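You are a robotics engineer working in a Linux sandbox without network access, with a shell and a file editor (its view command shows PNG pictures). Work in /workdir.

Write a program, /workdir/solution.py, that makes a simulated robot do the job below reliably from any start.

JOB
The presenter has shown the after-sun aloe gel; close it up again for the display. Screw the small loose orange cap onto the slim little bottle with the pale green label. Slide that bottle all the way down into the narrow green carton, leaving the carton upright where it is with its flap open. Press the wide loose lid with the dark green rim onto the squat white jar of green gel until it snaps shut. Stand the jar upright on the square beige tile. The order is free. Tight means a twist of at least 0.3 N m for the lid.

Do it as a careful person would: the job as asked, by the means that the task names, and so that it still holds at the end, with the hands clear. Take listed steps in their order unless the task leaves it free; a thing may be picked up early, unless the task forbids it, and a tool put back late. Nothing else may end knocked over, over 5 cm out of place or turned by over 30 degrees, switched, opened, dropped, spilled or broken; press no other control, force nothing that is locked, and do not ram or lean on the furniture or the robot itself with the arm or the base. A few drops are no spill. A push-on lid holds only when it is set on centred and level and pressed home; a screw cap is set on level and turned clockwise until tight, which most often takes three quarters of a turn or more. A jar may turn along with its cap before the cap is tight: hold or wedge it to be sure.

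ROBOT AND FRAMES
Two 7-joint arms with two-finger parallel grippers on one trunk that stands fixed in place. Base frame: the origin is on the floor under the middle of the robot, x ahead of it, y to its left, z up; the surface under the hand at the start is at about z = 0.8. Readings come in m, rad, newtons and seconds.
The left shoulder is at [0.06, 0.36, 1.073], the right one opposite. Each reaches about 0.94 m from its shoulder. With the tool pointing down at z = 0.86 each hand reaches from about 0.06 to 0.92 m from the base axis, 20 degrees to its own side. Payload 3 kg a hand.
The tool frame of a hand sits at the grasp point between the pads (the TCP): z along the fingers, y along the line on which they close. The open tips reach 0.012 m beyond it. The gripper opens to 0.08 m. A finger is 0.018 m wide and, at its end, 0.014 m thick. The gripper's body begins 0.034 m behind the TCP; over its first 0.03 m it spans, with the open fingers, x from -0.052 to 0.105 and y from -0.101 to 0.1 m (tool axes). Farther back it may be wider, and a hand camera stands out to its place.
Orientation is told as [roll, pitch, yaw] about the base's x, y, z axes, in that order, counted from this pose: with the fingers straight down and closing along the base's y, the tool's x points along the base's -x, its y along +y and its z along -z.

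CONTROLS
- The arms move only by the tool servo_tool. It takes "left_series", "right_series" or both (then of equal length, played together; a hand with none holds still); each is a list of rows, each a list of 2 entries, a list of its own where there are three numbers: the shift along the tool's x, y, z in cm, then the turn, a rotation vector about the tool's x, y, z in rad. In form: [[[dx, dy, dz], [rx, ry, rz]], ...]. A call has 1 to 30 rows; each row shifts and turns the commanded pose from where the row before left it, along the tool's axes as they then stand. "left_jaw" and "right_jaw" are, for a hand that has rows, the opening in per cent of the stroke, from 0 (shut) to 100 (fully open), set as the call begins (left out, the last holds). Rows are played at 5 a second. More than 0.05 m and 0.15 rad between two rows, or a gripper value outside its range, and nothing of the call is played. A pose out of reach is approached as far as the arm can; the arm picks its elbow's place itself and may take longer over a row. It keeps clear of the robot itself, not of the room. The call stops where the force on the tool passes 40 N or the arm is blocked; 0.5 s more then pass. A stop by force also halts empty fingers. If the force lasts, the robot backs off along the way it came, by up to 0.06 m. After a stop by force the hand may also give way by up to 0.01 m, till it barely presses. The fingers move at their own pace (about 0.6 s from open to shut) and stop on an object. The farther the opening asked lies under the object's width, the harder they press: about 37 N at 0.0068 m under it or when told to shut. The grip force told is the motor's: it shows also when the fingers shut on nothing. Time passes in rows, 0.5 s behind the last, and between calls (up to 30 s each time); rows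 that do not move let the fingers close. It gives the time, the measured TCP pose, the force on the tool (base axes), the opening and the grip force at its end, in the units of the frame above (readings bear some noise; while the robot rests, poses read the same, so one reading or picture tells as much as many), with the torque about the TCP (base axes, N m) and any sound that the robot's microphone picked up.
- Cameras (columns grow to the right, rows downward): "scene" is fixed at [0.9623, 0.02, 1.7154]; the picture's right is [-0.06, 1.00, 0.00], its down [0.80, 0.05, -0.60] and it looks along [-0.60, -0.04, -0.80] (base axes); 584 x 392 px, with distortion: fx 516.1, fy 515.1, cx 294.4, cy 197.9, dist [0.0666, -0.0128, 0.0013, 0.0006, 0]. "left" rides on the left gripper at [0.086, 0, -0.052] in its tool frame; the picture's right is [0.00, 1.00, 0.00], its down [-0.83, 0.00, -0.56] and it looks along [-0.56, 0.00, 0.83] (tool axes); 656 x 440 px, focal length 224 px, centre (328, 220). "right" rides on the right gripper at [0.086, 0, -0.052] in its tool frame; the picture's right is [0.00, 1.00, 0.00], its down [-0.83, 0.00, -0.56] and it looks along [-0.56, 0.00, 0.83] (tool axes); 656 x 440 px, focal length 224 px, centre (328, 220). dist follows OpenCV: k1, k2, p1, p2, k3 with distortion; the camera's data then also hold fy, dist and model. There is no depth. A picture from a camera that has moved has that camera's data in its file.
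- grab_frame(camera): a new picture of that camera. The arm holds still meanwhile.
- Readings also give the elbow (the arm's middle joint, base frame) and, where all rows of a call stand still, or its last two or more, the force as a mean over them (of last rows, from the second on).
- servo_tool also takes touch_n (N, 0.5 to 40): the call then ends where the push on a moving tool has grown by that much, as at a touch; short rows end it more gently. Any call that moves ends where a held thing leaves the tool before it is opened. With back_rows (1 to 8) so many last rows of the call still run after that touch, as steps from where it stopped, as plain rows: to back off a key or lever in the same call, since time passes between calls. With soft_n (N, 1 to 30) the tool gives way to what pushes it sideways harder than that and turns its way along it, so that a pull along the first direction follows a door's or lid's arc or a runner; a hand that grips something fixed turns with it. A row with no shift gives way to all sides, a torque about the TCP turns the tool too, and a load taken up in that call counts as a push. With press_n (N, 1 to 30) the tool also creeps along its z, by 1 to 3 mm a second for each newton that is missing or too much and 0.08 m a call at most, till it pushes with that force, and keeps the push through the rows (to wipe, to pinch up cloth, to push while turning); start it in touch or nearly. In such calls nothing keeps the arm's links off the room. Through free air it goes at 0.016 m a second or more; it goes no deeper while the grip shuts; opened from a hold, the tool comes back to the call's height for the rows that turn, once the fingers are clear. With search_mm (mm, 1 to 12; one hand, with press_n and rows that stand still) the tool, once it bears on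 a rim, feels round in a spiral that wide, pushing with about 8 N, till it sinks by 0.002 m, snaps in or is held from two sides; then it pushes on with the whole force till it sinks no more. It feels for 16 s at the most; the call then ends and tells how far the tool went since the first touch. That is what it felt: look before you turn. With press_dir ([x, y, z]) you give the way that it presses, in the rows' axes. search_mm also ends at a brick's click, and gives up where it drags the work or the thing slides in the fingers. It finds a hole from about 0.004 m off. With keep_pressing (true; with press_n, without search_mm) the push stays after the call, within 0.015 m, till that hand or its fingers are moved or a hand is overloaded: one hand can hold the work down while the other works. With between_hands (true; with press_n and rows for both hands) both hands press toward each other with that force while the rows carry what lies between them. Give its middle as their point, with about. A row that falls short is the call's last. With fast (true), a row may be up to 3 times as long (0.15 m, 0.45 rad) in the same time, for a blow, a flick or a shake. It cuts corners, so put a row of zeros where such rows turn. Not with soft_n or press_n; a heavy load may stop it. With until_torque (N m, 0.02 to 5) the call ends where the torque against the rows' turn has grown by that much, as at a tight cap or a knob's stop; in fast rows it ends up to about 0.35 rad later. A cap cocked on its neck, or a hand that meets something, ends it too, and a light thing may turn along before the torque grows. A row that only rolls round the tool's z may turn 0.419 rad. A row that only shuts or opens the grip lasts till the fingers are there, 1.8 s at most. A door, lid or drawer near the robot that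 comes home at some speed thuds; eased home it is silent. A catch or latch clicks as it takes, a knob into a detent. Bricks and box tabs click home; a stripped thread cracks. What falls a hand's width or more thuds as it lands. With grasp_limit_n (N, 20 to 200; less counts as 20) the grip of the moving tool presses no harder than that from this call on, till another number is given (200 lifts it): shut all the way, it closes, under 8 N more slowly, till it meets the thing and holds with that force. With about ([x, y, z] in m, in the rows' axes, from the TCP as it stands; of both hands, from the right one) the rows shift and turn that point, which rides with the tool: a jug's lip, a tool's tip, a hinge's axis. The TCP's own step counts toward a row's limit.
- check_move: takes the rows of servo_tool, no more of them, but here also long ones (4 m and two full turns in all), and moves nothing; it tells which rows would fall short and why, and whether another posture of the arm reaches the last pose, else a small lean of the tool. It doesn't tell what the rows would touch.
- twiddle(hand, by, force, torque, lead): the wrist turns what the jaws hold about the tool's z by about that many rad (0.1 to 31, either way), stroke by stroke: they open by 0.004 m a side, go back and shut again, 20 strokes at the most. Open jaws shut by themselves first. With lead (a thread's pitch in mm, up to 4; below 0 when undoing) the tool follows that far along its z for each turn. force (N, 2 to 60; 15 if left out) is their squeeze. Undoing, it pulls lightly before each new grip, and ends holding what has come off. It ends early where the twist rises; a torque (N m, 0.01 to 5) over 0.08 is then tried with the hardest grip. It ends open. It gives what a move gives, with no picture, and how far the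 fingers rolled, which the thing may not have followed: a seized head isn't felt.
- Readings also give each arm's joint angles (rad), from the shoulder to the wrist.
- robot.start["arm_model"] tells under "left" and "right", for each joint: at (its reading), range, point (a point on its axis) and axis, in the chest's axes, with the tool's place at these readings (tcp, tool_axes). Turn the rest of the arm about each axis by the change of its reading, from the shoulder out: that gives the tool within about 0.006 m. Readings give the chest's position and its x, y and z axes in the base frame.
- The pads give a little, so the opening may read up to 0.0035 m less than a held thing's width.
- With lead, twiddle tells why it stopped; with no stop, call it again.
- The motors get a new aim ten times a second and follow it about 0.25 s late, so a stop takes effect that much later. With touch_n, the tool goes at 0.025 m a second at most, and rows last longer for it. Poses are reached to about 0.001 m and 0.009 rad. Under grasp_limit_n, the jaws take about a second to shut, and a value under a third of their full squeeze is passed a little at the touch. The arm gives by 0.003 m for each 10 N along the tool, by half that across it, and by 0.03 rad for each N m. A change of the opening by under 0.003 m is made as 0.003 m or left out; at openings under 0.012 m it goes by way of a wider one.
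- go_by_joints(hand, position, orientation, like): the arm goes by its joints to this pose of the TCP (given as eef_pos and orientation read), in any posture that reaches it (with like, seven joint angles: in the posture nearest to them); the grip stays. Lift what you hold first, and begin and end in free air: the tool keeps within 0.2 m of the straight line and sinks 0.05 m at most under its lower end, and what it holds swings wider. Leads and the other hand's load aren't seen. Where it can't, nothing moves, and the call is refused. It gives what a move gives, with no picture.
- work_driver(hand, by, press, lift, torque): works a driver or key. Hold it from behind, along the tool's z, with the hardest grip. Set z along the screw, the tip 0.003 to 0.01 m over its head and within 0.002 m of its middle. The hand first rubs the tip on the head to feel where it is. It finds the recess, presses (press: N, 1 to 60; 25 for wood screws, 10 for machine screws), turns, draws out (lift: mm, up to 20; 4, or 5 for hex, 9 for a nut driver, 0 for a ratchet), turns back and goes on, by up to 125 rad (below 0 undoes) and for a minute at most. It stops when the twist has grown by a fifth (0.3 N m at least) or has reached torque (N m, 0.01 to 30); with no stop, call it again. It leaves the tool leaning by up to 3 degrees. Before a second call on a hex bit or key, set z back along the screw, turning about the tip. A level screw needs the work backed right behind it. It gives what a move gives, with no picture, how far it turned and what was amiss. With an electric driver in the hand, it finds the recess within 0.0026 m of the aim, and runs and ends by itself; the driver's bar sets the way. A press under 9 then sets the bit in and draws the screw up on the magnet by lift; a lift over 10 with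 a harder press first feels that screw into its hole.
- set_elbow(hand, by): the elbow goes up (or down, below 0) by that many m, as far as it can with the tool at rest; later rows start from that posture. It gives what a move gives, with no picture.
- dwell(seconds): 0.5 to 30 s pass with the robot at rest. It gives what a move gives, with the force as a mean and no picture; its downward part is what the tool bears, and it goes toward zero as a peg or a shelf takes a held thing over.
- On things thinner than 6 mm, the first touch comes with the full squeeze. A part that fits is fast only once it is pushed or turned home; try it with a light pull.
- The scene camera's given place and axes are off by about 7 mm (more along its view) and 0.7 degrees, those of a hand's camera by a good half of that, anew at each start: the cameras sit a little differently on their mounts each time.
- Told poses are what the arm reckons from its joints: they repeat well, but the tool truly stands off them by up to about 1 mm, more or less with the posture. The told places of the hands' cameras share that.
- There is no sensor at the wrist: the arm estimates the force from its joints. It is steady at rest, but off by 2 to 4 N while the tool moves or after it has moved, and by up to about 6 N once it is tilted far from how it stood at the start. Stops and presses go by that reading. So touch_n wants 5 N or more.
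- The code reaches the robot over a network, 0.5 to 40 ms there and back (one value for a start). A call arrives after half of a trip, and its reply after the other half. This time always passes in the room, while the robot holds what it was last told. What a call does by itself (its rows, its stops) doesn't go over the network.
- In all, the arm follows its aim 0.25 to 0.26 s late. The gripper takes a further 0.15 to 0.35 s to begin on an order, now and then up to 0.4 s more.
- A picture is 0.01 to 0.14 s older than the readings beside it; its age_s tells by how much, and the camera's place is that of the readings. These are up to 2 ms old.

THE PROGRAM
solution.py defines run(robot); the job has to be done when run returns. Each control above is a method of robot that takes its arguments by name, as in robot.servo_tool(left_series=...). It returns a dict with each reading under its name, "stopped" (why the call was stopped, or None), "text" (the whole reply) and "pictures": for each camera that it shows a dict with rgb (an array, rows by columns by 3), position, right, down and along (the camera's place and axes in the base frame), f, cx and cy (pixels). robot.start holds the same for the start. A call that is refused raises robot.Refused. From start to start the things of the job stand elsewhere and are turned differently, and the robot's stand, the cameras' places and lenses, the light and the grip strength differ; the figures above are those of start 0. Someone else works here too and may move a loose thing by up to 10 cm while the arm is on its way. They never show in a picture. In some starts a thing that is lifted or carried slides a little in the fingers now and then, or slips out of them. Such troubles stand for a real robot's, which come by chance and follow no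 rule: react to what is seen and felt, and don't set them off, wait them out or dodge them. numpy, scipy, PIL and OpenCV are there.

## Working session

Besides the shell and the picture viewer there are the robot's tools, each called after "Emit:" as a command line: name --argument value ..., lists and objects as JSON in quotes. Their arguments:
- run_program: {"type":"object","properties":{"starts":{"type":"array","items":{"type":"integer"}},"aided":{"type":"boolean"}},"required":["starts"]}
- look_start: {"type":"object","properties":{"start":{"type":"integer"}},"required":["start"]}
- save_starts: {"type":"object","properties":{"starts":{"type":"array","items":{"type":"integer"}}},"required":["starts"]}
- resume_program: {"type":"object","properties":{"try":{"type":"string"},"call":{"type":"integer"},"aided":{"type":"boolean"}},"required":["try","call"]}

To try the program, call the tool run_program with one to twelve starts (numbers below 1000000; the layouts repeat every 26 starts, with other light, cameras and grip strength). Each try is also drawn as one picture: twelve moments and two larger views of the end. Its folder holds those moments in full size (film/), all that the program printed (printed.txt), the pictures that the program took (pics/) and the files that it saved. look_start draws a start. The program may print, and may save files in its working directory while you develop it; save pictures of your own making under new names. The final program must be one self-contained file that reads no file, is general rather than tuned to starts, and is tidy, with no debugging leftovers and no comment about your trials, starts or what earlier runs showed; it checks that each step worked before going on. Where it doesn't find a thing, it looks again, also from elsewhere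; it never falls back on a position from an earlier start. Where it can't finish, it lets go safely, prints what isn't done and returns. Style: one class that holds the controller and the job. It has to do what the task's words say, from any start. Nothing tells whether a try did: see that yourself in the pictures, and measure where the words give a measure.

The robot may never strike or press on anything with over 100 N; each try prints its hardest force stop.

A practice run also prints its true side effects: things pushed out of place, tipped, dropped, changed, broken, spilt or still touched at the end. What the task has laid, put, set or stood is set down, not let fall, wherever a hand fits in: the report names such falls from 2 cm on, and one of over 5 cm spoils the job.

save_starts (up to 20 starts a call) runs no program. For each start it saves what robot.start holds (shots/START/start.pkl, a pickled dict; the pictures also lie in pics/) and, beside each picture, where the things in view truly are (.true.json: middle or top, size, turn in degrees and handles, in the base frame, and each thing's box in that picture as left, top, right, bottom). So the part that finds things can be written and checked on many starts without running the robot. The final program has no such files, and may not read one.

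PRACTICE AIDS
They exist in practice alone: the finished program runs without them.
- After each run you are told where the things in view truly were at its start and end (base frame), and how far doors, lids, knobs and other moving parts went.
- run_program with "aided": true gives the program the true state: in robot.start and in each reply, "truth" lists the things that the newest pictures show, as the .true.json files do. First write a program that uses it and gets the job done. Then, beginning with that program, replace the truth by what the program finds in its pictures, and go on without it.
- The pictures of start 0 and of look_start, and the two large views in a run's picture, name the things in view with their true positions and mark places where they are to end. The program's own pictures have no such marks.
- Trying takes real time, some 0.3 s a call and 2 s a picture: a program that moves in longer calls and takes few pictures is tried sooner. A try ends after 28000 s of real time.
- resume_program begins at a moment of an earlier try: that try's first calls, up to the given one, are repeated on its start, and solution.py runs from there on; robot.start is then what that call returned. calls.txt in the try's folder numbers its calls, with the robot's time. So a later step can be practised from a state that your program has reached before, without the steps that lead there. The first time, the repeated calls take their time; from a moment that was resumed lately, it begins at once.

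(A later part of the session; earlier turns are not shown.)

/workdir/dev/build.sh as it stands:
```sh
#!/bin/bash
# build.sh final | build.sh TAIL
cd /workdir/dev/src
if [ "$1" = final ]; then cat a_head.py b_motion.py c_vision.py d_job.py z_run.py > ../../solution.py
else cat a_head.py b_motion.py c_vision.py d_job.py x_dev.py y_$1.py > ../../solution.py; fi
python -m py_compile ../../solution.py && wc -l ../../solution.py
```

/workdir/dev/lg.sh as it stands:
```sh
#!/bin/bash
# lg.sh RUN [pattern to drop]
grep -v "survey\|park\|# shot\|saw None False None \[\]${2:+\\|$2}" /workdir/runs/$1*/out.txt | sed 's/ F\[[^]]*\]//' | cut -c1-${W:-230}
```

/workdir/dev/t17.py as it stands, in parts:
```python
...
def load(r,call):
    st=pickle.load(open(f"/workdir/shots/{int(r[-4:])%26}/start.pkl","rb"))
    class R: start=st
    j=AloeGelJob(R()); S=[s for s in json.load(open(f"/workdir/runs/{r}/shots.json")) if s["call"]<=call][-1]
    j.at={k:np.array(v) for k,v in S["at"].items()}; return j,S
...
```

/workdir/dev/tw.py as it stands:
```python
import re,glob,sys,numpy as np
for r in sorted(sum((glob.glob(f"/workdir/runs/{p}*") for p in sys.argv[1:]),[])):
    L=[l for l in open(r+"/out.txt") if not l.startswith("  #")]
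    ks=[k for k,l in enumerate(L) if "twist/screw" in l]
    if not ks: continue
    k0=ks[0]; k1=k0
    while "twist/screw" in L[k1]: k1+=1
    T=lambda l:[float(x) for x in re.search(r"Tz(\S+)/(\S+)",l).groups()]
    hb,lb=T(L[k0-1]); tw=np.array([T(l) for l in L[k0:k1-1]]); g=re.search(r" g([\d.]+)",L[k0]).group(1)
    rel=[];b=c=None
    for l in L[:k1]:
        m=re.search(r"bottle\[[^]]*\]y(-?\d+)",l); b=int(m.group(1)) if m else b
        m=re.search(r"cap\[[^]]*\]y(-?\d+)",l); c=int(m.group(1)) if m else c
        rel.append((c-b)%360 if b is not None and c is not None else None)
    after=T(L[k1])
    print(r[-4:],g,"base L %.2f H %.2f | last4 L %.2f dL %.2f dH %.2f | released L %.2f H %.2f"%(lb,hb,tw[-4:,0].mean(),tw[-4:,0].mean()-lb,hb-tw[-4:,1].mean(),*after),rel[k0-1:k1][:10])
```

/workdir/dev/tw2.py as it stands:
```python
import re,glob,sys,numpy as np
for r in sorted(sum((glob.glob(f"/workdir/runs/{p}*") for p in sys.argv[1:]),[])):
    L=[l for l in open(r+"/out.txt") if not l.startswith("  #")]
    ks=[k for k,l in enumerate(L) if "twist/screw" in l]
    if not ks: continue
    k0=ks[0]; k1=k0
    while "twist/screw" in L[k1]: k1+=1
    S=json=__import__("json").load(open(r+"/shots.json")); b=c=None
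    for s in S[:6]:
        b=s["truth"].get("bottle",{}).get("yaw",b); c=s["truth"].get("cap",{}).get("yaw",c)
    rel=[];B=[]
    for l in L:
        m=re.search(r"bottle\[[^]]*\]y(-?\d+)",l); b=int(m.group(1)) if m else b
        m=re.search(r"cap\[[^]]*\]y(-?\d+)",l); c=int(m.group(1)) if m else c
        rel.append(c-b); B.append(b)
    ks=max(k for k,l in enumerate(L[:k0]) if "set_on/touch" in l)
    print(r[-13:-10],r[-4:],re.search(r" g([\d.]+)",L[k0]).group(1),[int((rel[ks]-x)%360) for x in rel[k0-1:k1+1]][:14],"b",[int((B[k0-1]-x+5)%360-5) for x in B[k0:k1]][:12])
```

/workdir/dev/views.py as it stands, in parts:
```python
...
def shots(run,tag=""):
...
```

```bash
cd /workdir/dev && python tw2.py 018 019 020; python tw.py 018 020 | cut -c1-110
```

```text
018 2010 29.4 [242, 251, 259, 260, 261, 263, 263, 263, 262] b [0, 1, 0, 2, 6, 6, 5]
018 2011 30.1 [233, 242, 250, 259, 262, 262, 262, 262, 262] b [0, 1, 1, 1, 1, 1, 0]
018 2012 32.8 [242, 251, 258, 260, 264, 267, 271, 271, 270] b [0, 2, 10, 13, 19, 23, 22]
018 2015 29.1 [243, 252, 260, 262, 262, 267, 271, 270, 270, 269] b [0, 1, 1, 1, 2, 1, 1, 1]
018 2016 31.2 [243, 249, 257, 262, 262, 265, 270, 270, 270] b [2, 4, 4, 4, 5, 6, 5]
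018 2017 29.6 [244, 252, 260, 266, 271, 272, 271, 271, 270] b [0, 1, 3, 3, 3, 4, 3]
020 2011 30.0 [244, 251, 255, 260, 268, 271, 271, 270, 270] b [1, 6, 10, 11, 16, 25, 25]
020 2013 31.0 [242, 249, 257, 262, 266, 266, 266, 266, 266] b [2, 3, 6, 6, 6, 6, 5]
020 2014 43.2 [242, 251, 259, 262, 264, 269, 270, 270, 270, 269] b [0, 1, 7, 14, 18, 22, 22, 21]
020 2015 28.8 [243, 250, 259, 260, 260, 262, 263, 263, 265, 265, 264] b [2, 2, 3, 3, 3, 4, 3, 5, 4]
020 2018 30.8 [243, 251, 260, 264, 264, 265, 271, 270, 269] b [1, 1, 1, 1, 1, 1, 1]
020 2019 37.9 [243, 250, 254, 262, 268, 271, 271, 271, 271, 271, 271, 271, 271, 271] b [2, 8, 8, 9, 13, 21, 21, 21, 22, 21, 21, 22]
020 2020 34.9 [243, 252, 259, 264, 266, 271, 271, 270, 270] b [0, 1, 2, 8, 8, 8, 8]
020 2021 34.2 [244, 252, 256, 261, 267, 268, 268, 267, 267] b [1, 1, 2, 3, 2, 2, 2]
020 2022 41.4 [244, 252, 258, 266, 271, 271, 272, 271, 271, 270] b [1, 4, 5, 9, 12, 11, 12, 11]
020 2023 38.2 [243, 250, 258, 258, 262, 263, 269, 269, 269] b [1, 3, 12, 13, 20, 21, 20]
020 2024 28.0 [243, 252, 260, 268, 271, 272, 271, 271, 270] b [0, 1, 2, 2, 2, 12, 11]
020 2025 27.1 [243, 251, 260, 265, 267, 271, 271, 271, 271, 270, 271, 271, 271, 271] b [0, 0, 2, 8, 8, 8, 8, 8, 8, 8, 8, 8]
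2010 29.4 base L 0.15 H 0.07 | last4 L 0.53 dL 0.38 dH 0.33 | released L 0.10 H -0.01 [50, 41, 33, 32, 31, 29,
2011 30.1 base L 0.04 H -0.15 | last4 L 0.49 dL 0.45 dH 0.52 | released L 0.14 H -0.18 [110, 101, 93, 84, 81, 
2012 32.8 base L 0.09 H 0.26 | last4 L 0.43 dL 0.34 dH 0.51 | released L 0.05 H 0.17 [133, 124, 117, 115, 111,
2015 29.1 base L -0.06 H -0.51 | last4 L 0.34 dL 0.40 dH 0.39 | released L 0.00 H -0.60 [189, 180, 172, 170, 1
2016 31.2 base L -0.15 H -0.09 | last4 L 0.42 dL 0.57 dH 0.60 | released L -0.08 H -0.25 [231, 225, 217, 212, 
2017 29.6 base L -0.18 H -0.27 | last4 L 0.49 dL 0.68 dH 0.30 | released L -0.09 H -0.05 [208, 200, 192, 186, 
2011 30.0 base L 0.16 H -0.05 | last4 L 0.55 dL 0.39 dH 0.76 | released L -0.07 H -0.25 [100, 93, 89, 84, 76, 
2013 31.0 base L 0.05 H 0.63 | last4 L 0.50 dL 0.45 dH 0.63 | released L -0.01 H 0.57 [264, 257, 249, 244, 240
2014 43.2 base L -0.06 H -0.02 | last4 L 0.39 dL 0.45 dH 0.33 | released L -0.23 H 0.23 [343, 334, 326, 323, 3
2015 28.8 base L -0.13 H -0.42 | last4 L 0.40 dL 0.53 dH 0.51 | released L -0.10 H -0.42 [160, 153, 144, 143, 
2018 30.8 base L 0.06 H 0.48 | last4 L 0.45 dL 0.39 dH 0.44 | released L -0.06 H 0.52 [339, 331, 322, 318, 318
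2019 37.9 base L -0.06 H 0.32 | last4 L 0.16 dL 0.22 dH 0.38 | released L 0.34 H -0.26 [66, 59, 55, 47, 41, 38
2020 34.9 base L 0.24 H 0.13 | last4 L 0.50 dL 0.26 dH 0.58 | released L 0.12 H 0.11 [210, 201, 194, 189, 187,
2021 34.2 base L 0.09 H 0.07 | last4 L 0.50 dL 0.41 dH 0.29 | released L 0.08 H 0.30 [223, 215, 211, 206, 200,
2022 41.4 base L -0.12 H -0.09 | last4 L 0.35 dL 0.47 dH 0.44 | released L -0.12 H 0.05 [8, 0, 354, 346, 341, 
2023 38.2 base L 0.07 H 0.10 | last4 L 0.59 dL 0.52 dH 0.38 | released L -0.01 H 0.20 [112, 105, 97, 97, 93, 9
2024 28.0 base L 0.07 H -0.45 | last4 L 0.48 dL 0.41 dH 0.52 | released L -0.15 H -0.56 [207, 198, 190, 182, 1
2025 27.1 base L -0.06 H -0.47 | last4 L 0.38 dL 0.44 dH 0.44 | released L -0.04 H -0.42 [70, 62, 53, 48, 46, 
```

```bash
cd /workdir/dev && grep -n "carton\[" ../runs/021_start2019/out.txt | cut -c1-250 | head -20; for s in 2010 2011 2013 2015 2019 2021; do grep -A3 "DROP" ../runs/021_start$s/out.txt | grep -o "cap\[[^ ]*" | tr '\n' ' '; echo; done
```

```text
152:124 t201 release/jaws l [0.4097,0.1746,0.951][0.002,0.011,0.492] F[-0.4,-0.2,0.6] Tz-0.01/0.02 o0.0323 g0.0    bottle[0.416,0.164,0.863]y-21t0 cap[0.416,0.164,0.92]y-58t0 carton[0.412,0.17,0.868]y145t0
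cap[0.52,0.287,0.808]y159t0 
cap[0.531,0.426,0.808]y-17t0 
cap[0.511,0.421,0.808]y-42t0 
cap[0.516,0.435,0.808]y-37t0 
cap[0.595,0.107,0.808]y-158t0 
cap[0.524,0.14,0.808]y103t0 
```

```bash
cd /workdir/dev && sed -n 138,160p ../runs/021_start2019/out.txt | cut -c1-260; python - <<'E'
import json
S=json.load(open('/workdir/runs/021_start2019/shots.json'))
p=None
for i,s in enumerate(S):
    t=s['truth'].get('carton')
    if t and t!=p: print(i,s['call'],s['tag'],t['centre'],t['yaw'],t['tilt']); p=t
E
```

```text
112 t176 twist/screw l [0.6,0.0997,1.1044][0.002,0.005,-1.532] F[-0.6,-3.4,-0.2] Tz0.17/0.06 o0.0228 g37.7    cap[0.6,0.101,1.098]y-173t1
113 t177 twist/screw l [0.5999,0.0997,1.1043][0.0,0.005,-1.517] F[-1.0,-2.2,0.1] Tz-0.13/0.41 o0.0228 g38.0    bottle[0.599,0.1,1.041]y-135t1 cap[0.6,0.101,1.098]y-172t1
114 t178 tighten_cap/jaws l [0.6005,0.1002,1.1045][0.0,0.005,-1.499] F[0.0,-0.1,0.6] Tz-0.16/0.32 o0.0439 g0.0    
115 t179 pack_bottle/tighten_cap l [0.6004,0.1003,1.1092][0.0,0.003,-1.499] F[-0.1,0.2,0.0] Tz-0.45/0.31 o0.0439 g0.0    
116 t180 tighten_cap/jaws l [0.6002,0.1003,1.1091][0.0,0.003,-1.499] F[-0.8,0.6,0.2] Tz-0.44/0.24 o0.0224 g37.8    bottle[0.6,0.1,1.041]y-135t1
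117 t182 tighten_cap/jaws r [0.5993,0.1005,1.0296][0.052,-1.449,1.517] F[-0.7,-0.6,2.2] Tz0.25/-0.45 o0.0799 g0.0 ('E',[0.3669,-0.4679,1.0969],[2.55,-1.47,-1.66,2.01,0.04,0.16,-1.57])   
118 t184 pack_bottle/tighten_cap r [0.5995,-0.0502,1.1807][0.011,-1.443,1.562] F[-1.1,1.1,2.0] Tz0.12/-0.13 o0.0799 g0.0 ('E',[0.2819,-0.575,1.1769],[2.11,-1.28,-1.41,2.16,0.11,0.44,-1.38])   bottle[0.6,0.099,1.041]y-135t1 cap[0.6,0.1,1.097]y-172t1
119 t188 tighten_cap/park r [0.3302,-0.5601,1.1938][0.012,0.002,-0.003] F[-0.5,2.6,0.9] Tz0.07/-0.12 o0.0799 g0.1    cap[0.601,0.1,1.097]y-172t1
120 t192 approach/travel l [0.4092,0.1739,1.1144][-0.003,-0.003,0.492] F[0.8,-0.4,-0.4] Tz-0.3/0.06 o0.0224 g37.2    bottle[0.411,0.174,1.046]y-21t1 cap[0.409,0.174,1.103]y-58t1
  # shot 24 approach/observe
  # held capped bottle 0.91 [ 0.0019 -0.0005 -0.1298 -0.0036 -0.0119  0.    ] [-0.3, 0.1, -0.4]
  # saw carton True (0.97, [-0.5, -0.3, 0.0]) []
122 t194 pack_bottle/box_bottle l [0.4092,0.1739,1.0731][0.002,0.011,0.49] F[1.2,-0.4,-0.3] Tz-0.06/0.03 o0.0224 g37.9    bottle[0.41,0.174,1.005]y-21t1 cap[0.409,0.174,1.062]y-58t1
123 t200 box_bottle/touch l [0.4097,0.1745,0.951][0.002,0.011,0.49] F[-0.6,-0.1,-0.2] Tz0.01/0.02 o0.0224 g37.4    bottle[0.41,0.174,0.883]y-21t0 cap[0.41,0.174,0.939]y-58t0
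124 t201 release/jaws l [0.4097,0.1746,0.951][0.002,0.011,0.492] F[-0.4,-0.2,0.6] Tz-0.01/0.02 o0.0323 g0.0    bottle[0.416,0.164,0.863]y-21t0 cap[0.416,0.164,0.92]y-58t0 carton[0.412,0.17,0.868]y145t0
125 t202 box_bottle/park l [0.4108,0.1748,1.0607][0.0,0.011,0.49] F[-0.2,-0.5,-1.0] Tz-0.13/-0.05 o0.0323 g0.1    
126 t205 box_bottle/park l [0.3305,0.5597,1.2012][0.0,0.002,0.0] F[0.8,-0.4,-1.0] Tz-0.22/0.03 o0.0323 g0.1    
127 t206 survey/jaws l [0.3301,0.5598,1.2013][0.0,0.004,0.0] F[0.7,-0.5,-1.0] Tz-0.22/0.03 o0.0799 g0.1    
128 t208 survey l [0.5505,0.2991,1.1304][0.004,0.358,0.002] F[-0.4,0.7,0.5] Tz-0.3/-0.01 o0.0799 g0.0    
  # shot 25 survey
130 t210 survey l [0.5495,0.0597,1.1306][0.003,0.351,0.002] F[0.2,0.5,0.4] Tz-0.19/0.05 o0.0799 g0.0    
  # shot 26 survey
132 t214 survey/park l [0.3322,0.5604,1.1971][-0.002,0.0,0.003] F[-0.6,-0.4,-0.6] Tz-0.36/0.03 o0.0799 g0.1    
0 6 survey [0.41, 0.174, 0.868] 147.0 0
25 129 survey [0.412, 0.17, 0.868] 145.0 0
```

```bash
cd /workdir/dev && ./build.sh upset && ls ../runs/012_start2001 && sed -n 70,90p ../runs/012_start2001/calls.txt | cut -c1-200
```

```text
1198 ../../solution.py
calls.txt
film
film.png
pics
printed.txt
solution.py
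70 115.0 s grab_frame
71 116.5 s servo_tool
72 118.0 s servo_tool
73 119.6 s servo_tool
74 120.7 s servo_tool
75 121.6 s servo_tool
76 121.7 s grab_frame
77 125.0 s servo_tool
78 126.8 s servo_tool
79 128.7 s servo_tool
80 130.0 s servo_tool
81 132.9 s servo_tool
82 132.9 s grab_frame
83 135.5 s servo_tool
84 135.5 s grab_frame
85 139.4 s servo_tool
86 140.2 s servo_tool
87 143.1 s servo_tool
88 143.1 s grab_frame
89 145.7 s servo_tool
90 145.7 s grab_frame
```

Emit:
resume_program --try "012_start2001" --call 79 --aided true

```text
start 2001: the program ran to its end; ended at 337 s after 126 calls; force stops 0; side effects: none; picture: runs/022_start2001/film.png
truly, at the start (base frame, m): aloe gel bottle middle [0.34, 0.153, 0.861], turned 55.0 degrees; gel carton top [0.389, 0.089, 0.802], turned 119.0 degrees; aloe gel jar middle [0.451, -0.002, 0.825], turned -89.0 degrees; swatch tile middle [0.453, -0.274, 0.806], turned -49.0 degrees; blue shuttlecock middle [0.655, -0.218, 0.821], turned 25.0 degrees; pink shuttlecock middle [0.668, -0.116, 0.821], turned -41.0 degrees; face mask box lid middle [0.904, -0.055, 1.005], turned to -0.0 degrees (shut 0.0, open 170.0); lid middle [0.55, -0.04, 0.805], turned -90.0 degrees; diving mask middle [0.717, -0.386, 0.85], turned -90.0 degrees; lid middle [0.38, 0.28, 0.808], turned -90.0 degrees; gel carton lid middle [0.354, 0.07, 0.94], turned to 170.0 degrees (shut 0.0, open 170.0); gel carton tuck flap middle [0.338, 0.061, 0.95], turned to 19.5 degrees (shut 0.0, open 80.0); face mask sachet middle [0.748, 0.01, 0.807]; face mask box middle [0.904, -0.055, 0.902], turned -89.0 degrees; snorkel middle [0.736, -0.396, 0.824], turned -90.0 degrees; gel carton middle [0.389, 0.089, 0.868], turned 119.0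 degrees
truly, at the end (base frame, m): aloe gel bottle middle [0.387, 0.095, 0.863], turned 21.0 degrees; gel carton top [0.389, 0.089, 0.802], turned 119.0 degrees; aloe gel jar middle [0.452, -0.276, 0.837], turned -120.0 degrees; swatch tile middle [0.453, -0.274, 0.806], turned -49.0 degrees; water mist bottle trigger middle [0.48, -0.619, 0.98], turned to -0.0 degrees (shut 0.0, open 20.0); water mist bottle middle [0.48, -0.65, 0.912], turned -90.0 degrees; makeup brush middle [0.32, -0.58, 0.816], turned -70.0 degrees
truly, parts that move: face mask box lid turns from 0 (shut) to 170 (open) degrees: -0 at the start, -0 to -0 on the way, -0 at the end; gel carton lid turns from 0 (shut) to 170 (open) degrees: 170 at the start, 170 to 170 on the way, 170 at the end; gel carton tuck flap turns from 0 (shut) to 80 (open) degrees: 19.5 at the start, 19.5 to 19.5 on the way, 19.5 at the end; water mist bottle trigger turns from 0 (shut) to 20 (open) degrees: -0 at the start, -0 to -0 on the way, -0 at the end; body mask box lid turns from 0 (shut) to 170 (open) degrees: -0 at the start, -0 to -0 on the way, -0 at the end
```

```bash
cd /workdir/dev && cat ../runs/022_start2001/printed.txt; W=210 ./lg.sh 022 "twist\|jaws" | sed "s/ Tz[^ ]*//" | head -70
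```

```text
  # found {'carton': (0.88, [-0.1, -0.8, 0.0], 0.0), 'bottle': (0.86, [0.4, -0.9, 0.0], 0.0), 'shut jar': (0.84, [0.9, 1.2, -0.5], 0.0), 'cap': (0.93, [0.5, -1.4, 0.0], 1.6), 'tile': (0.73, [0.9, -1.9, 0.0], 0.
13 t155 study_cap/travel l [0.4288,0.315,0.8797][0.0,0.002,-0.213] o0.08 g0.1 ('E',[0.1051,0.3709,1.3959],[0.46,-0.13,-0.36,2.81,-0.11,0.45,-0.02])   
16 t159 approach/travel l [0.5748,0.3426,0.9575][-0.007,0.794,0.19] o0.044 g0.1 ('E',[0.2921,0.32,1.299],[0.31,0.56,-0.4,1.61,0.27,1.81,0.02])   
  # saw cap True (0.95, [0.4, -1.3, 0.0]) []
18 t161 approach/travel l [0.4623,0.3212,0.8461][0.005,0.803,0.199] o0.044 g0.1 ('E',[0.2639,0.3092,1.3231],[0.39,0.46,-0.37,2.12,0.29,1.41,0.01])   
  # saw cap True (0.98, [-0.4, -1.2, 0.0]) []
20 t162 bring/pick l [0.4471,0.3196,0.8308][-0.007,0.801,0.182] o0.044 g0.1 ('E',[0.2641,0.3071,1.3229],[0.39,0.46,-0.36,2.18,0.3,1.36,-0.01])   
21 t164 pick/touch l [0.4336,0.3163,0.8184][0.002,0.801,0.194] o0.044 g0.1 ('E',[0.2639,0.3049,1.3221],[0.4,0.46,-0.36,2.22,0.31,1.31,-0.01])   
23 t167 bring/pick l [0.4509,0.3196,0.8356][0.002,0.801,0.192] o0.0227 g32.0 ('E',[0.263,0.3078,1.3232],[0.39,0.45,-0.36,2.16,0.29,1.37,0.0])   cap[0.445,0.319,0.829]y-77t90
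24 t168 bring/pick l [0.4763,0.325,0.8602][0.002,0.801,0.194] o0.0227 g31.7 ('E',[0.2649,0.312,1.323],[0.37,0.46,-0.37,2.07,0.28,1.46,0.01])   cap[0.471,0.324,0.854]y-77t90
  # held cap 0.84 [-4.900e-03  1.000e-04 -1.460e-02 -8.000e-04  7.657e-01  0.000e+00] [-0.5, -0.0, -0.4]
26 t173 put/travel l [0.5198,0.3197,0.8487][0.007,-0.468,-1.22] o0.0227 g31.7 ('E',[0.1969,0.355,1.3691],[0.01,0.18,0.04,2.53,1.09,0.47,-2.16])   cap[0.521,0.316,0.842]y134t17
27 t176 put/touch l [0.5203,0.3199,0.8182][-0.002,-0.466,-1.217] o0.0227 g31.5 ('E',[0.224,0.351,1.3551],[0.05,0.27,0.01,2.49,1.19,0.46,-2.26]) TOUCH  cap[0.522,0.316,0.811]y134t18
29 t178 bring/put l [0.5121,0.341,0.8628][-0.002,-0.466,-1.217] o0.0437 g0.0 ('E',[0.18,0.3588,1.3769],[0.04,0.12,-0.05,2.56,1.02,0.52,-2.14])   
  # found {'carton': (0.91, [-0.4, -0.7, 0.0], 0.0), 'bottle': (0.88, [-0.0, -0.8, 0.0], 0.0), 'shut jar': (0.81, [0.5, 1.1, -0.5], 0.0), 'cap': (0.9, [-0.5, -0.3, 0.0], 0.0), 'tile': (0.75, [0.5, -1.8, 0.0], 0
45 t212 study_cap/travel l [0.5183,0.316,0.8793][-0.003,0.0,-0.175] o0.0797 g0.1 ('E',[0.172,0.363,1.3801],[-0.34,0.1,0.42,2.53,-0.08,0.52,-0.03])   
48 t217 approach/travel l [0.3374,0.1524,0.9989][0.002,0.002,-1.082] o0.0437 g0.0 ('E',[-0.0659,0.335,1.3731],[0.14,-0.61,0.53,2.78,0.36,0.93,-0.72])   
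  # saw bottle True (0.87, [-0.4, -0.5, 0.0]) []
50 t218 approach/travel l [0.3387,0.1527,0.9605][-0.002,0.002,-1.079] o0.0437 g0.1 ('E',[-0.0381,0.3279,1.3831],[0.13,-0.51,0.56,2.83,0.37,0.79,-0.71])   
  # saw bottle True (0.89, [-0.1, -0.2, 0.0]) []
52 t219 bring/pick l [0.3388,0.1524,0.9389][0.0,-0.001,-1.077] o0.0437 g0.0 ('E',[-0.02,0.3239,1.3881],[0.12,-0.45,0.58,2.85,0.38,0.7,-0.71])   
53 t221 pick/touch l [0.3395,0.1525,0.9216][0.004,-0.007,-1.077] o0.0437 g0.0 ('E',[-0.0021,0.32,1.391],[0.12,-0.39,0.6,2.87,0.37,0.63,-0.7])   
55 t223 bring/pick l [0.3387,0.1529,0.946][0.004,-0.007,-1.077] o0.0173 g32.2 ('E',[-0.027,0.3268,1.386],[0.14,-0.47,0.57,2.85,0.38,0.73,-0.71])   bottle[0.339,0.153,0.886]y49t0
56 t224 bring/pick l [0.3395,0.1531,0.9812][-0.004,0.003,-1.077] o0.0173 g32.5 ('E',[-0.0532,0.3311,1.3779],[0.13,-0.56,0.55,2.8,0.37,0.87,-0.72])   bottle[0.339,0.154,0.922]y49t1
  # held bottle 0.83 [-0.0007 -0.0013 -0.1204 -0.0118 -0.0033  0.    ] [-0.7, -0.4, -0.2]
58 t226 put/travel l [0.5399,0.2001,0.9508][-0.002,0.002,-0.407] o0.0173 g31.8 ('E',[0.1561,0.3378,1.3851],[-0.25,0.06,0.57,2.35,-0.04,0.74,-0.05])   bottle[0.539,0.201,0.891]y88t1
59 t229 put/touch l [0.5401,0.2,0.9206][-0.002,0.0,-0.408] o0.0173 g31.6 ('E',[0.1759,0.343,1.378],[-0.24,0.13,0.55,2.37,-0.1,0.67,-0.01]) TOUCH  bottle[0.539,0.201,0.861]y87t1
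61 t231 bring/put l [0.5394,0.2002,0.9709][-0.002,-0.002,-0.408] o0.0443 g0.1 ('E',[0.1421,0.3349,1.3881],[-0.24,0.01,0.56,2.34,-0.01,0.79,-0.08])   
63 t233 approach/travel l [0.5173,0.318,1.0003][0.006,0.002,-0.707] o0.0443 g0.1 ('E',[0.0861,0.3349,1.3979],[-0.3,-0.18,0.4,2.46,0.09,0.85,-0.68])   
  # saw cap True (1.01, [-0.3, -0.1, 0.0]) []
65 t235 approach/travel l [0.5175,0.3172,0.8555][0.0,0.001,-0.703] o0.0443 g0.1 ('E',[0.192,0.369,1.3721],[-0.3,0.17,0.37,2.53,-0.14,0.46,-0.51])   
  # saw cap True (1.0, [-0.8, -0.4, 0.0]) []
67 t236 take/pick l [0.517,0.3166,0.8316][0.0,0.001,-0.703] o0.0443 g0.1 ('E',[0.212,0.3751,1.3621],[-0.28,0.24,0.34,2.53,-0.2,0.4,-0.46])   
68 t238 pick/touch l [0.5176,0.3183,0.8142][0.0,0.001,-0.703] o0.0443 g0.1 ('E',[0.2269,0.378,1.3529],[-0.26,0.29,0.3,2.52,-0.25,0.36,-0.43])   
70 t241 take/pick l [0.5174,0.3182,0.8386][-0.002,0.001,-0.703] o0.0227 g31.3 ('E',[0.206,0.373,1.3651],[-0.29,0.22,0.35,2.53,-0.18,0.42,-0.48])   cap[0.518,0.319,0.833]y134t0
71 t242 take/pick l [0.5171,0.3182,0.8747][0.0,0.001,-0.703] o0.0227 g32.1 ('E',[0.175,0.3641,1.379],[-0.31,0.11,0.39,2.54,-0.09,0.5,-0.55])   cap[0.518,0.319,0.869]y134t0
  # held cap 0.89 [-0.0003  0.     -0.0134  0.0005 -0.0032  0.    ] [-1.1, -0.6, 0.3]
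73 t247 approach/travel l [0.5393,0.1984,0.9634][-0.002,0.002,1.292] o0.0227 g32.0 ('E',[0.146,0.3349,1.387],[-0.14,0.03,0.47,2.34,-0.01,0.77,1.63])   cap[0.54,0.2,0.956]y-110t0
  # held cap 0.86 [-0.0002  0.0002 -0.0151  0.0005 -0.0037  0.    ] [-0.9, -1.7, 0.3]
  # saw bottle True (0.88, [-1.2, -1.5, 0.0]) []
75 t248 screw_cap_on/set_on l [0.5376,0.1998,0.9404][-0.003,0.002,1.29] o0.0227 g32.0 ('E',[0.1591,0.337,1.3831],[-0.14,0.07,0.46,2.37,-0.04,0.71,1.64])   cap[0.538,0.201,0.933]y-110t0
76 t250 set_on/touch l [0.5383,0.2,0.9277][-0.002,0.002,1.29] o0.0227 g32.3 ('E',[0.1679,0.338,1.3799],[-0.13,0.1,0.45,2.37,-0.06,0.68,1.66]) TOUCH  cap[0.539,0.201,0.92]y-110t0
77 t251 pack_bottle/screw_cap_on l [0.5385,0.1999,0.9277][-0.002,0.002,1.29] o0.0227 g31.7 ('E',[0.1691,0.338,1.38],[-0.13,0.1,0.45,2.37,-0.07,0.68,1.66])   bottle[0.539,0.201,0.861]y88t0
78 t257 screw_cap_on/screw l [0.5387,0.1991,0.9256][0.004,0.002,-2.218] o0.0227 g32.4 ('E',[0.1731,0.346,1.3789],[-0.33,0.12,0.65,2.37,-0.12,0.68,-1.81])   bottle[0.539,0.2,0.861]y77t0 cap[0.539,0
79 t260 screw_cap_on/screw l [0.539,0.1986,0.9251][-0.004,0.0,2.779] o0.0227 g31.9 ('E',[0.1781,0.3561,1.3779],[-0.52,0.14,0.84,2.37,-0.18,0.69,-3.05])   bottle[0.539,0.2,0.861]y56t0 cap[0.539,0.2,0.
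80 t261 pack_bottle/screw_cap_on l [0.5377,0.2,0.961][-0.005,-0.004,2.779] o0.0227 g32.2 ('E',[0.1481,0.3399,1.387],[-0.54,0.04,0.86,2.35,-0.05,0.77,-3.15])   bottle[0.538,0.201,0.897]y56t0 cap[0.5
  # held capped bottle 0.85 [ 0.0006  0.0004 -0.1251  0.0021 -0.0051  0.    ] [-0.8, -0.7, -0.1]
83 t268 tighten_cap/travel l [0.5497,-0.0494,1.1054][-0.005,0.004,0.515] o0.0227 g32.0 ('E',[0.213,0.2908,1.3529],[0.12,0.31,0.67,1.64,-0.2,1.25,1.34])   bottle[0.551,-0.049,1.041]y-74t0 cap[0.551
  # held capped bottle 0.74 [ 0.0007  0.0005 -0.1253  0.0026 -0.0044  0.    ] [-1.1, -0.3, 0.1]
85 t270 pack_bottle/tighten_cap l [0.5501,-0.0506,1.1049][-0.005,0.005,0.52] o0.0227 g32.1 ('E',[0.2129,0.2898,1.353],[0.12,0.32,0.67,1.64,-0.2,1.25,1.34])   bottle[0.551,-0.05,1.041]y-73t0 cap[0.5
87 t276 pack_bottle/tighten_cap r [0.5491,-0.1987,1.1793][0.005,-1.452,1.573] o0.08 g0.0 ('E',[0.1731,-0.6629,1.1199],[1.68,-1.48,-1.34,2.37,-0.09,0.69,-1.26])   cap[0.551,-0.05,1.098]y-154t0
88 t278 pack_bottle/tighten_cap r [0.5499,-0.1195,1.0298][0.002,-1.452,1.573] o0.08 g0.0 ('E',[0.2291,-0.6389,1.085],[1.86,-1.52,-1.64,2.43,-0.11,0.43,-1.52])   
89 t279 pack_bottle/tighten_cap r [0.5498,-0.0498,1.0299][0.01,-1.45,1.564] o0.08 g0.1 ('E',[0.2801,-0.601,1.0869],[2.05,-1.51,-1.65,2.39,-0.11,0.28,-1.5])   
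103 t292 pack_bottle/tighten_cap l [0.5501,-0.0508,1.1089][-0.007,0.007,-1.753] o0.0438 g0.1 ('E',[0.242,0.3138,1.3399],[-0.13,0.44,1.01,1.6,-0.38,1.32,-0.82])   
106 t297 pack_bottle/tighten_cap r [0.5491,-0.2003,1.1799][0.0,-1.454,1.571] o0.0798 g0.1 ('E',[0.1682,-0.6618,1.133],[1.66,-1.44,-1.33,2.37,-0.01,0.68,-1.31])   
108 t306 approach/travel l [0.3887,0.0885,1.1149][-0.004,0.0,-0.002] o0.0227 g31.8 ('E',[-0.0607,0.2538,1.3569],[-0.32,-0.65,0.85,2.35,0.5,1.29,0.26])   bottle[0.389,0.09,1.047]y22t4 cap[0.386,0.08
  # held capped bottle 0.88 [ 0.0046  0.0009 -0.1296  0.0067 -0.0608  0.    ] [0.6, -1.3, -0.8]
  # saw carton True (0.97, [-0.6, -0.6, 0.0]) []
110 t307 pack_bottle/box_bottle l [0.3917,0.0881,1.0734][-0.005,0.061,0.004] o0.0227 g31.9 ('E',[-0.0371,0.256,1.367],[-0.35,-0.56,0.91,2.39,0.5,1.23,0.28])   bottle[0.388,0.089,1.006]y22t0 cap[0.38
111 t313 box_bottle/touch l [0.3912,0.0876,0.9509][-0.007,0.061,-0.003] o0.0227 g32.2 ('E',[0.0259,0.256,1.381],[-0.48,-0.35,1.18,2.55,0.5,0.84,0.3])   bottle[0.388,0.088,0.883]y21t0 cap[0.388,0.088
  # found {'full carton': (0.93, [-0.2, -0.9, 0.0], 0.0), 'shut jar': (0.79, [0.8, 1.0, -0.5], 0.0), 'tile': (0.73, [0.7, -2.0, 0.0], 0.0)} missing [] 1345
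```

View /workdir/runs/022_start2001/film.png

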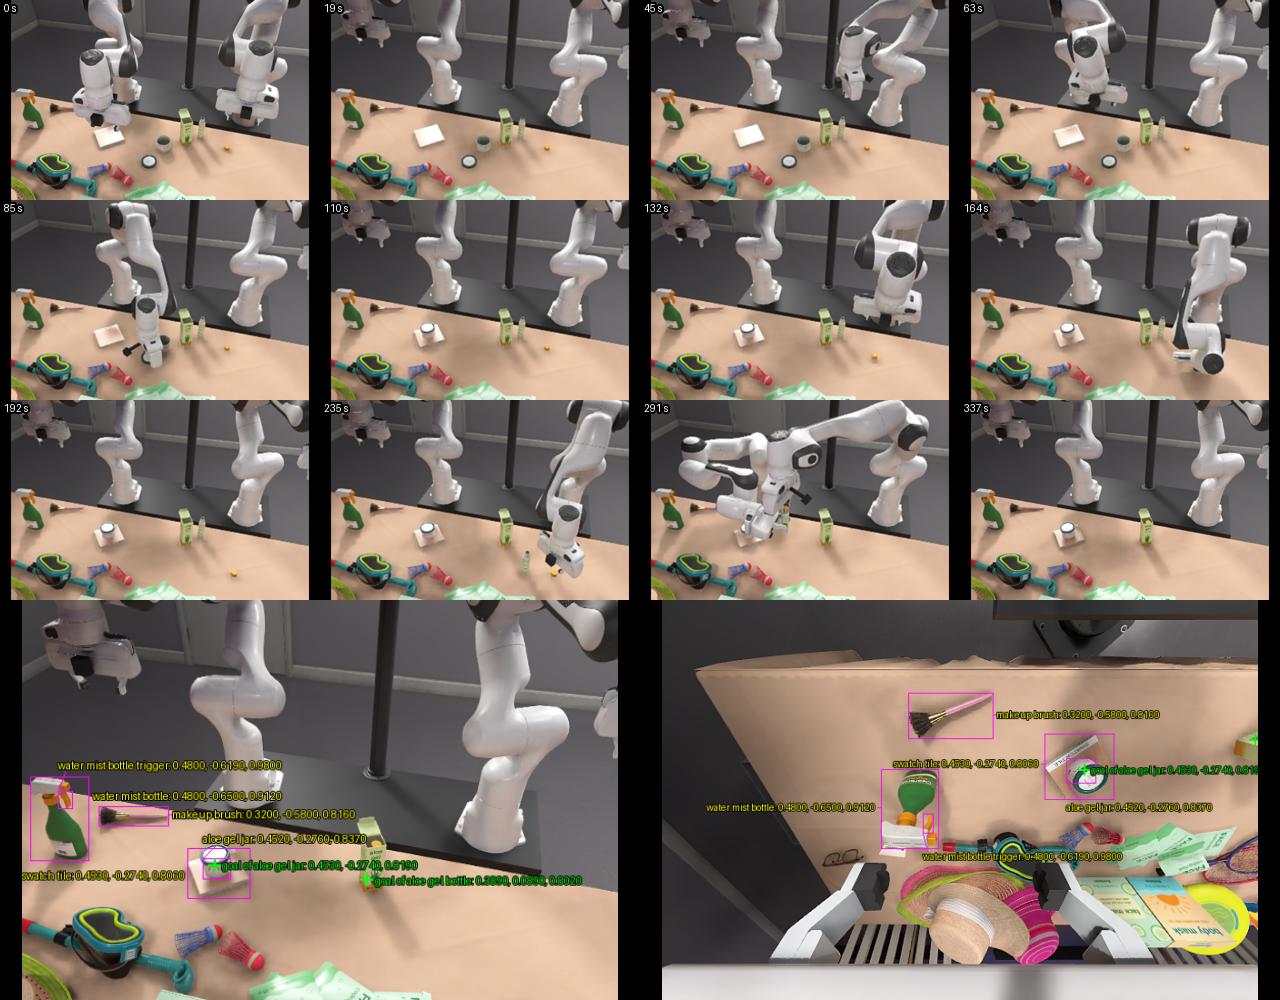

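```bash
cd /workdir/dev && sed -i 's/^PLAN = .*/PLAN = ["lid", "shut jar"]; TILT = 0/' src/y_drop.py && ./build.sh drop
```

```text
1219 ../../solution.py
```

Emit:
run_program --starts '[2010,2011,2013,2016,2018,2020]' --aided true

```text
start 2010: the program ran to its end; ended at 300 s after 183 calls; force stops 0; side effects: none; picture: runs/023_start2010/film.png
truly, at the start (base frame, m): aloe gel bottle middle [0.445, -0.084, 0.861], turned -64.0 degrees; gel carton top [0.415, 0.065, 0.802], turned 174.0 degrees; aloe gel jar middle [0.431, 0.153, 0.825], turned 28.0 degrees; swatch tile middle [0.597, -0.199, 0.806], turned -24.0 degrees; gel carton tuck flap middle [0.409, 0.008, 0.95], turned to 19.5 degrees (shut 0.0, open 80.0); gel carton lid middle [0.411, 0.025, 0.94], turned to 170.0 degrees (shut 0.0, open 170.0); lid middle [0.48, 0.28, 0.808], turned -90.0 degrees; gel carton middle [0.415, 0.065, 0.868], turned 174.0 degrees; face mask sachet middle [0.82, 0.202, 0.802]; lid middle [0.65, -0.04, 0.805], turned -90.0 degrees; blue shuttlecock middle [0.755, -0.218, 0.821], turned 25.0 degrees; face mask sachet middle [0.812, 0.085, 0.804]; blue badminton racket middle [0.861, 0.334, 0.814], turned 110.0 degrees; face mask sachet middle [0.885, 0.172, 0.814]; body mask box lid middle [1.004, 0.124, 1.005], turned to -0.0 degrees (shut 0.0, open 170.0); pink shuttlecock middle [0.768, -0.116, 0.821], turned -41.0 degrees
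truly, at the end (base frame, m): aloe gel bottle middle [0.422, 0.068, 0.863], turned -117.0 degrees; gel carton top [0.415, 0.066, 0.802], turned 174.0 degrees; aloe gel jar middle [0.597, -0.202, 0.837], turned -77.0 degrees; swatch tile middle [0.597, -0.199, 0.806], turned -24.0 degrees; water mist bottle trigger middle [0.58, -0.619, 0.98], turned to -0.0 degrees (shut 0.0, open 20.0); makeup brush middle [0.42, -0.58, 0.816], turned -70.0 degrees; water mist bottle middle [0.58, -0.65, 0.912], turned -90.0 degrees
truly, parts that move: gel carton tuck flap turns from 0 (shut) to 80 (open) degrees: 19.5 at the start, 19.5 to 19.5 on the way, 19.5 at the end; gel carton lid turns from 0 (shut) to 170 (open) degrees: 170 at the start, 170 to 170 on the way, 170 at the end; body mask box lid turns from 0 (shut) to 170 (open) degrees: -0 at the start, -0 to -0 on the way, -0 at the end; water mist bottle trigger turns from 0 (shut) to 20 (open) degrees: -0 at the start, -0 to -0 on the way, -0 at the end; face mask box lid turns from 0 (shut) to 170 (open) degrees: -0 at the start, -0 to -0 on the way, -0 at the end
Setback: the lid slipped out of the right hand
Setback: the shut jar slipped out of the right hand

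start 2011: the program ran to its end; ended at 840 s after 444 calls; force stops 0; side effects: none; picture: runs/023_start2011/film.png
truly, at the start (base frame, m): aloe gel bottle middle [0.53, 0.058, 0.861], turned 23.0 degrees; gel carton top [0.491, 0.218, 0.802], turned -120.0 degrees; aloe gel jar middle [0.57, 0.13, 0.825], turned 96.0 degrees; swatch tile middle [0.549, -0.299, 0.806], turned 112.0 degrees; gel carton tuck flap middle [0.541, 0.189, 0.95], turned to 19.5 degrees (shut 0.0, open 80.0); gel carton lid middle [0.526, 0.198, 0.94], turned to 170.0 degrees (shut 0.0, open 170.0); pink shuttlecock middle [0.718, -0.116, 0.821], turned -41.0 degrees; blue shuttlecock middle [0.705, -0.218, 0.821], turned 25.0 degrees; lid middle [0.6, -0.04, 0.805], turned -90.0 degrees; face mask box lid middle [0.954, -0.055, 1.005], turned to -0.0 degrees (shut 0.0, open 170.0); gel carton middle [0.491, 0.218, 0.868], turned -120.0 degrees; face mask sachet middle [0.798, 0.01, 0.807]; face mask sachet middle [0.8, 0.01, 0.802]; face mask box middle [0.954, -0.055, 0.902], turned -89.0 degrees; diving mask middle [0.767, -0.385, 0.85], turned -90.0 degrees; face mask sachet middle [0.762, 0.085, 0.804]
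truly, at the end (base frame, m): aloe gel bottle middle [0.492, 0.218, 0.863], turned -133.0 degrees; gel carton top [0.491, 0.218, 0.802], turned -120.0 degrees; aloe gel jar middle [0.46, 0.0, 0.825], turned 117.0 degrees; swatch tile middle [0.549, -0.299, 0.806], turned 112.0 degrees; water mist bottle trigger middle [0.53, -0.619, 0.98], turned to -0.0 degrees (shut 0.0, open 20.0); water mist bottle middle [0.53, -0.65, 0.912], turned -90.0 degrees; makeup brush middle [0.37, -0.58, 0.816], turned -70.0 degrees
truly, parts that move: gel carton tuck flap turns from 0 (shut) to 80 (open) degrees: 19.5 at the start, 19.5 to 19.6 on the way, 19.6 at the end; gel carton lid turns from 0 (shut) to 170 (open) degrees: 170 at the start, 170 to 170 on the way, 170 at the end; face mask box lid turns from 0 (shut) to 170 (open) degrees: -0 at the start, -0 to -0 on the way, -0 at the end; water mist bottle trigger turns from 0 (shut) to 20 (open) degrees: -0 at the start, -0 to -0 on the way, -0 at the end; body mask box lid turns from 0 (shut) to 170 (open) degrees: -0 at the start, -0 to -0 on the way, -0 at the end
Setback: the bottle caught on the carton
Setback: the lid slipped out of the right hand
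Setback: the fingers met something above the jar
Setback: the lid is not to be seen
Setback: the lid is not to be seen
Setback: the lid is not where it was
Setback: the lid is not to be seen
Setback: the lid is not to be seen
Setback: the lid is not to be seen
Setback: the lid is not to be seen
Not done: the jar is not shut and on its tile

start 2013: the program ran to its end; ended at 1323 s after 549 calls; force stops 0; side effects: gel box tipped; gel box was pushed out of place; gel jar/cap was dropped, not set down; picture: runs/023_start2013/film.png
truly, at the start (base frame, m): aloe gel bottle middle [0.454, 0.102, 0.861], turned 104.0 degrees; gel carton top [0.413, 0.043, 0.802], turned -74.0 degrees; aloe gel jar middle [0.532, 0.264, 0.825], turned 165.0 degrees; swatch tile middle [0.342, -0.066, 0.806], turned -174.0 degrees; gel carton tuck flap middle [0.469, 0.058, 0.95], turned to 19.5 degrees (shut 0.0, open 80.0); gel carton lid middle [0.452, 0.054, 0.94], turned to 170.0 degrees (shut 0.0, open 170.0); gel carton middle [0.413, 0.043, 0.868], turned -74.0 degrees; lid middle [0.38, 0.28, 0.808], turned -90.0 degrees; lid middle [0.55, -0.04, 0.805], turned -90.0 degrees; pink shuttlecock middle [0.668, -0.116, 0.821], turned -41.0 degrees; blue shuttlecock middle [0.655, -0.218, 0.821], turned 25.0 degrees; face mask sachet middle [0.712, 0.085, 0.804]; blue badminton racket middle [0.761, 0.334, 0.814], turned 110.0 degrees; face mask sachet middle [0.748, 0.01, 0.807]; face mask sachet middle [0.75, 0.01, 0.802]; face mask sachet middle [0.72, 0.202, 0.802]
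truly, at the end (base frame, m): gel carton top [0.421, 0.011, 0.823], turned 35.0 degrees; aloe gel jar middle [0.34, -0.064, 0.837], turned -121.0 degrees; swatch tile middle [0.342, -0.066, 0.806], turned -174.0 degrees; water mist bottle trigger middle [0.48, -0.619, 0.98], turned to -0.0 degrees (shut 0.0, open 20.0); water mist bottle middle [0.48, -0.65, 0.912], turned -90.0 degrees; makeup brush middle [0.32, -0.58, 0.816], turned -70.0 degrees
truly, parts that move: gel carton tuck flap turns from 0 (shut) to 80 (open) degrees: 19.5 at the start, 19.5 to 19.7 on the way, 19.7 at the end; gel carton lid turns from 0 (shut) to 170 (open) degrees: 170 at the start, 168.6 to 170 on the way, 168.6 at the end; water mist bottle trigger turns from 0 (shut) to 20 (open) degrees: -0 at the start, -0 to -0 on the way, -0 at the end; body mask box lid turns from 0 (shut) to 170 (open) degrees: -0 at the start, -0 to -0 on the way, -0 at the end; face mask box lid turns from 0 (shut) to 170 (open) degrees: -0 at the start, -0 to -0 on the way, -0 at the end
Setback: the cap slipped out of the left hand
Setback: the lid slipped out of the right hand
Setback: the shut jar slipped out of the right hand
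Setback: the carton is not to be seen
Setback: the carton is not to be seen
Setback: the carton is not to be seen
Setback: the carton is not to be seen
Setback: the carton is not to be seen
Setback: the carton is not to be seen
Setback: the carton is not to be seen
Not done: the bottle is not capped and in its carton

start 2016: the program ran to its end; ended at 327 s after 206 calls; force stops 0; side effects: none; picture: runs/023_start2016/film.png
truly, at the start (base frame, m): aloe gel bottle middle [0.51, 0.238, 0.861], turned -79.0 degrees; gel carton top [0.409, 0.08, 0.802], turned 76.0 degrees; aloe gel jar middle [0.504, 0.033, 0.825], turned 104.0 degrees; swatch tile middle [0.33, -0.19, 0.806], turned 57.0 degrees; pink shuttlecock middle [0.668, -0.166, 0.821], turned -41.0 degrees; blue shuttlecock middle [0.655, -0.268, 0.821], turned 25.0 degrees; lid middle [0.55, -0.09, 0.805], turned -90.0 degrees; gel carton tuck flap middle [0.353, 0.094, 0.95], turned to 19.5 degrees (shut 0.0, open 80.0); gel carton lid middle [0.37, 0.09, 0.94], turned to 170.0 degrees (shut 0.0, open 170.0); gel carton middle [0.409, 0.08, 0.868], turned 76.0 degrees; lid middle [0.38, 0.23, 0.808], turned -90.0 degrees; face mask sachet middle [0.748, -0.04, 0.807]; face mask sachet middle [0.75, -0.04, 0.802]; diving mask middle [0.716, -0.436, 0.85], turned -90.0 degrees; face mask box lid middle [0.904, -0.105, 1.005], turned to -0.0 degrees (shut 0.0, open 170.0); face mask sachet middle [0.712, 0.035, 0.804]
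truly, at the end (base frame, m): aloe gel bottle middle [0.414, 0.085, 0.863], turned 119.0 degrees; gel carton top [0.41, 0.081, 0.802], turned 79.0 degrees; aloe gel jar middle [0.33, -0.191, 0.837], turned 82.0 degrees; swatch tile middle [0.33, -0.19, 0.806], turned 57.0 degrees; water mist bottle trigger middle [0.48, -0.669, 0.98], turned to -0.0 degrees (shut 0.0, open 20.0); water mist bottle middle [0.48, -0.7, 0.912], turned -90.0 degrees; makeup brush middle [0.32, -0.63, 0.816], turned -70.0 degrees
truly, parts that move: gel carton tuck flap turns from 0 (shut) to 80 (open) degrees: 19.5 at the start, 19.5 to 19.6 on the way, 19.6 at the end; gel carton lid turns from 0 (shut) to 170 (open) degrees: 170 at the start, 170 to 170 on the way, 170 at the end; face mask box lid turns from 0 (shut) to 170 (open) degrees: -0 at the start, -0 to -0 on the way, -0 at the end; body mask box lid turns from 0 (shut) to 170 (open) degrees: -0 at the start, -0 to -0 on the way, -0 at the end; water mist bottle trigger turns from 0 (shut) to 20 (open) degrees: -0 at the start, -0 to -0 on the way, -0 at the end
Setback: the lid slipped out of the right hand
Setback: only the lid came along
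Setback: the shut jar slipped out of the right hand

start 2018: the program ran to its end; ended at 282 s after 176 calls; force stops 0; side effects: none; picture: runs/023_start2018/film.png
truly, at the start (base frame, m): aloe gel bottle middle [0.57, 0.237, 0.861], turned -164.0 degrees; gel carton top [0.396, 0.043, 0.802], turned 97.0 degrees; aloe gel jar middle [0.405, 0.241, 0.825], turned -55.0 degrees; swatch tile middle [0.435, -0.113, 0.806], turned -140.0 degrees; pink shuttlecock middle [0.718, -0.066, 0.821], turned -41.0 degrees; lid middle [0.6, 0.01, 0.805], turned -90.0 degrees; blue shuttlecock middle [0.705, -0.168, 0.821], turned 25.0 degrees; lid middle [0.43, 0.33, 0.808], turned -90.0 degrees; gel carton lid middle [0.356, 0.038, 0.94], turned to 170.0 degrees (shut 0.0, open 170.0); face mask sachet middle [0.798, 0.06, 0.807]; gel carton middle [0.396, 0.043, 0.868], turned 97.0 degrees; face mask sachet middle [0.8, 0.06, 0.802]; gel carton tuck flap middle [0.339, 0.036, 0.95], turned to 19.5 degrees (shut 0.0, open 80.0); face mask box lid middle [0.954, -0.005, 1.005], turned to -0.0 degrees (shut 0.0, open 170.0); face mask sachet middle [0.762, 0.135, 0.804]; face mask box middle [0.954, -0.005, 0.902], turned -89.0 degrees
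truly, at the end (base frame, m): aloe gel bottle middle [0.394, 0.043, 0.863], turned 51.0 degrees; gel carton top [0.396, 0.043, 0.802], turned 97.0 degrees; aloe gel jar middle [0.435, -0.111, 0.837], turned -81.0 degrees; swatch tile middle [0.435, -0.113, 0.806], turned -140.0 degrees; water mist bottle trigger middle [0.53, -0.569, 0.98], turned to -0.0 degrees (shut 0.0, open 20.0); water mist bottle middle [0.53, -0.6, 0.912], turned -90.0 degrees; makeup brush middle [0.37, -0.53, 0.816], turned -70.0 degrees
truly, parts that move: gel carton lid turns from 0 (shut) to 170 (open) degrees: 170 at the start, 170 to 170 on the way, 170 at the end; gel carton tuck flap turns from 0 (shut) to 80 (open) degrees: 19.5 at the start, 19.5 to 19.6 on the way, 19.6 at the end; face mask box lid turns from 0 (shut) to 170 (open) degrees: -0 at the start, -0 to -0 on the way, -0 at the end; body mask box lid turns from 0 (shut) to 170 (open) degrees: -0 at the start, -0 to -0 on the way, -0 at the end; water mist bottle trigger turns from 0 (shut) to 20 (open) degrees: -0 at the start, -0 to -0 on the way, -0 at the end
Setback: the lid slipped out of the right hand
Setback: the right hand did not arrive: out of reach

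start 2020: the program ran to its end; ended at 793 s after 403 calls; force stops 0; side effects: none; picture: runs/023_start2020/film.png
truly, at the start (base frame, m): aloe gel bottle middle [0.406, 0.239, 0.861], turned -47.0 degrees; gel carton top [0.471, -0.08, 0.802], turned 40.0 degrees; aloe gel jar middle [0.504, 0.169, 0.825], turned -172.0 degrees; swatch tile middle [0.539, -0.232, 0.806], turned 170.0 degrees; gel carton lid middle [0.445, -0.049, 0.94], turned to 170.0 degrees (shut 0.0, open 170.0); gel carton tuck flap middle [0.434, -0.036, 0.95], turned to 19.5 degrees (shut 0.0, open 80.0); gel carton middle [0.471, -0.08, 0.868], turned 40.0 degrees; lid middle [0.48, 0.23, 0.808], turned -90.0 degrees; lid middle [0.65, -0.09, 0.805], turned -90.0 degrees; pink shuttlecock middle [0.768, -0.166, 0.821], turned -41.0 degrees; blue shuttlecock middle [0.755, -0.268, 0.821], turned 25.0 degrees; blue badminton racket middle [0.861, 0.284, 0.814], turned 110.0 degrees; face mask sachet middle [0.82, 0.152, 0.802]; red badminton racket middle [0.907, 0.457, 0.81], turned -86.0 degrees
truly, at the end (base frame, m): gel carton top [0.471, -0.08, 0.802], turned 40.0 degrees; aloe gel jar middle [0.581, 0.139, 0.825], turned -162.0 degrees; swatch tile middle [0.539, -0.232, 0.806], turned 170.0 degrees; water mist bottle trigger middle [0.58, -0.669, 0.98], turned to -0.0 degrees (shut 0.0, open 20.0); makeup brush middle [0.42, -0.63, 0.816], turned -70.0 degrees; water mist bottle middle [0.58, -0.7, 0.912], turned -90.0 degrees
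truly, parts that move: gel carton lid turns from 0 (shut) to 170 (open) degrees: 170 at the start, 170 to 170 on the way, 170 at the end; gel carton tuck flap turns from 0 (shut) to 80 (open) degrees: 19.5 at the start, 19.5 to 19.5 on the way, 19.5 at the end; water mist bottle trigger turns from 0 (shut) to 20 (open) degrees: -0 at the start, -0 to -0 on the way, -0 at the end; face mask box lid turns from 0 (shut) to 170 (open) degrees: -0 at the start, -0 to -0 on the way, -0 at the end; body mask box lid turns from 0 (shut) to 170 (open) degrees: -0 at the start, -0 to -0 on the way, -0 at the end
Setback: the lid slipped out of the right hand
Setback: the lid is not to be seen
Setback: the lid is not to be seen
Setback: the lid is not to be seen
Setback: the lid is not to be seen
Setback: the lid is not to be seen
Setback: the lid is not to be seen
Setback: the lid is not to be seen
Setback: the lid is not to be seen
Setback: the lid is not to be seen
Not done: the jar is not shut and on its tile
```

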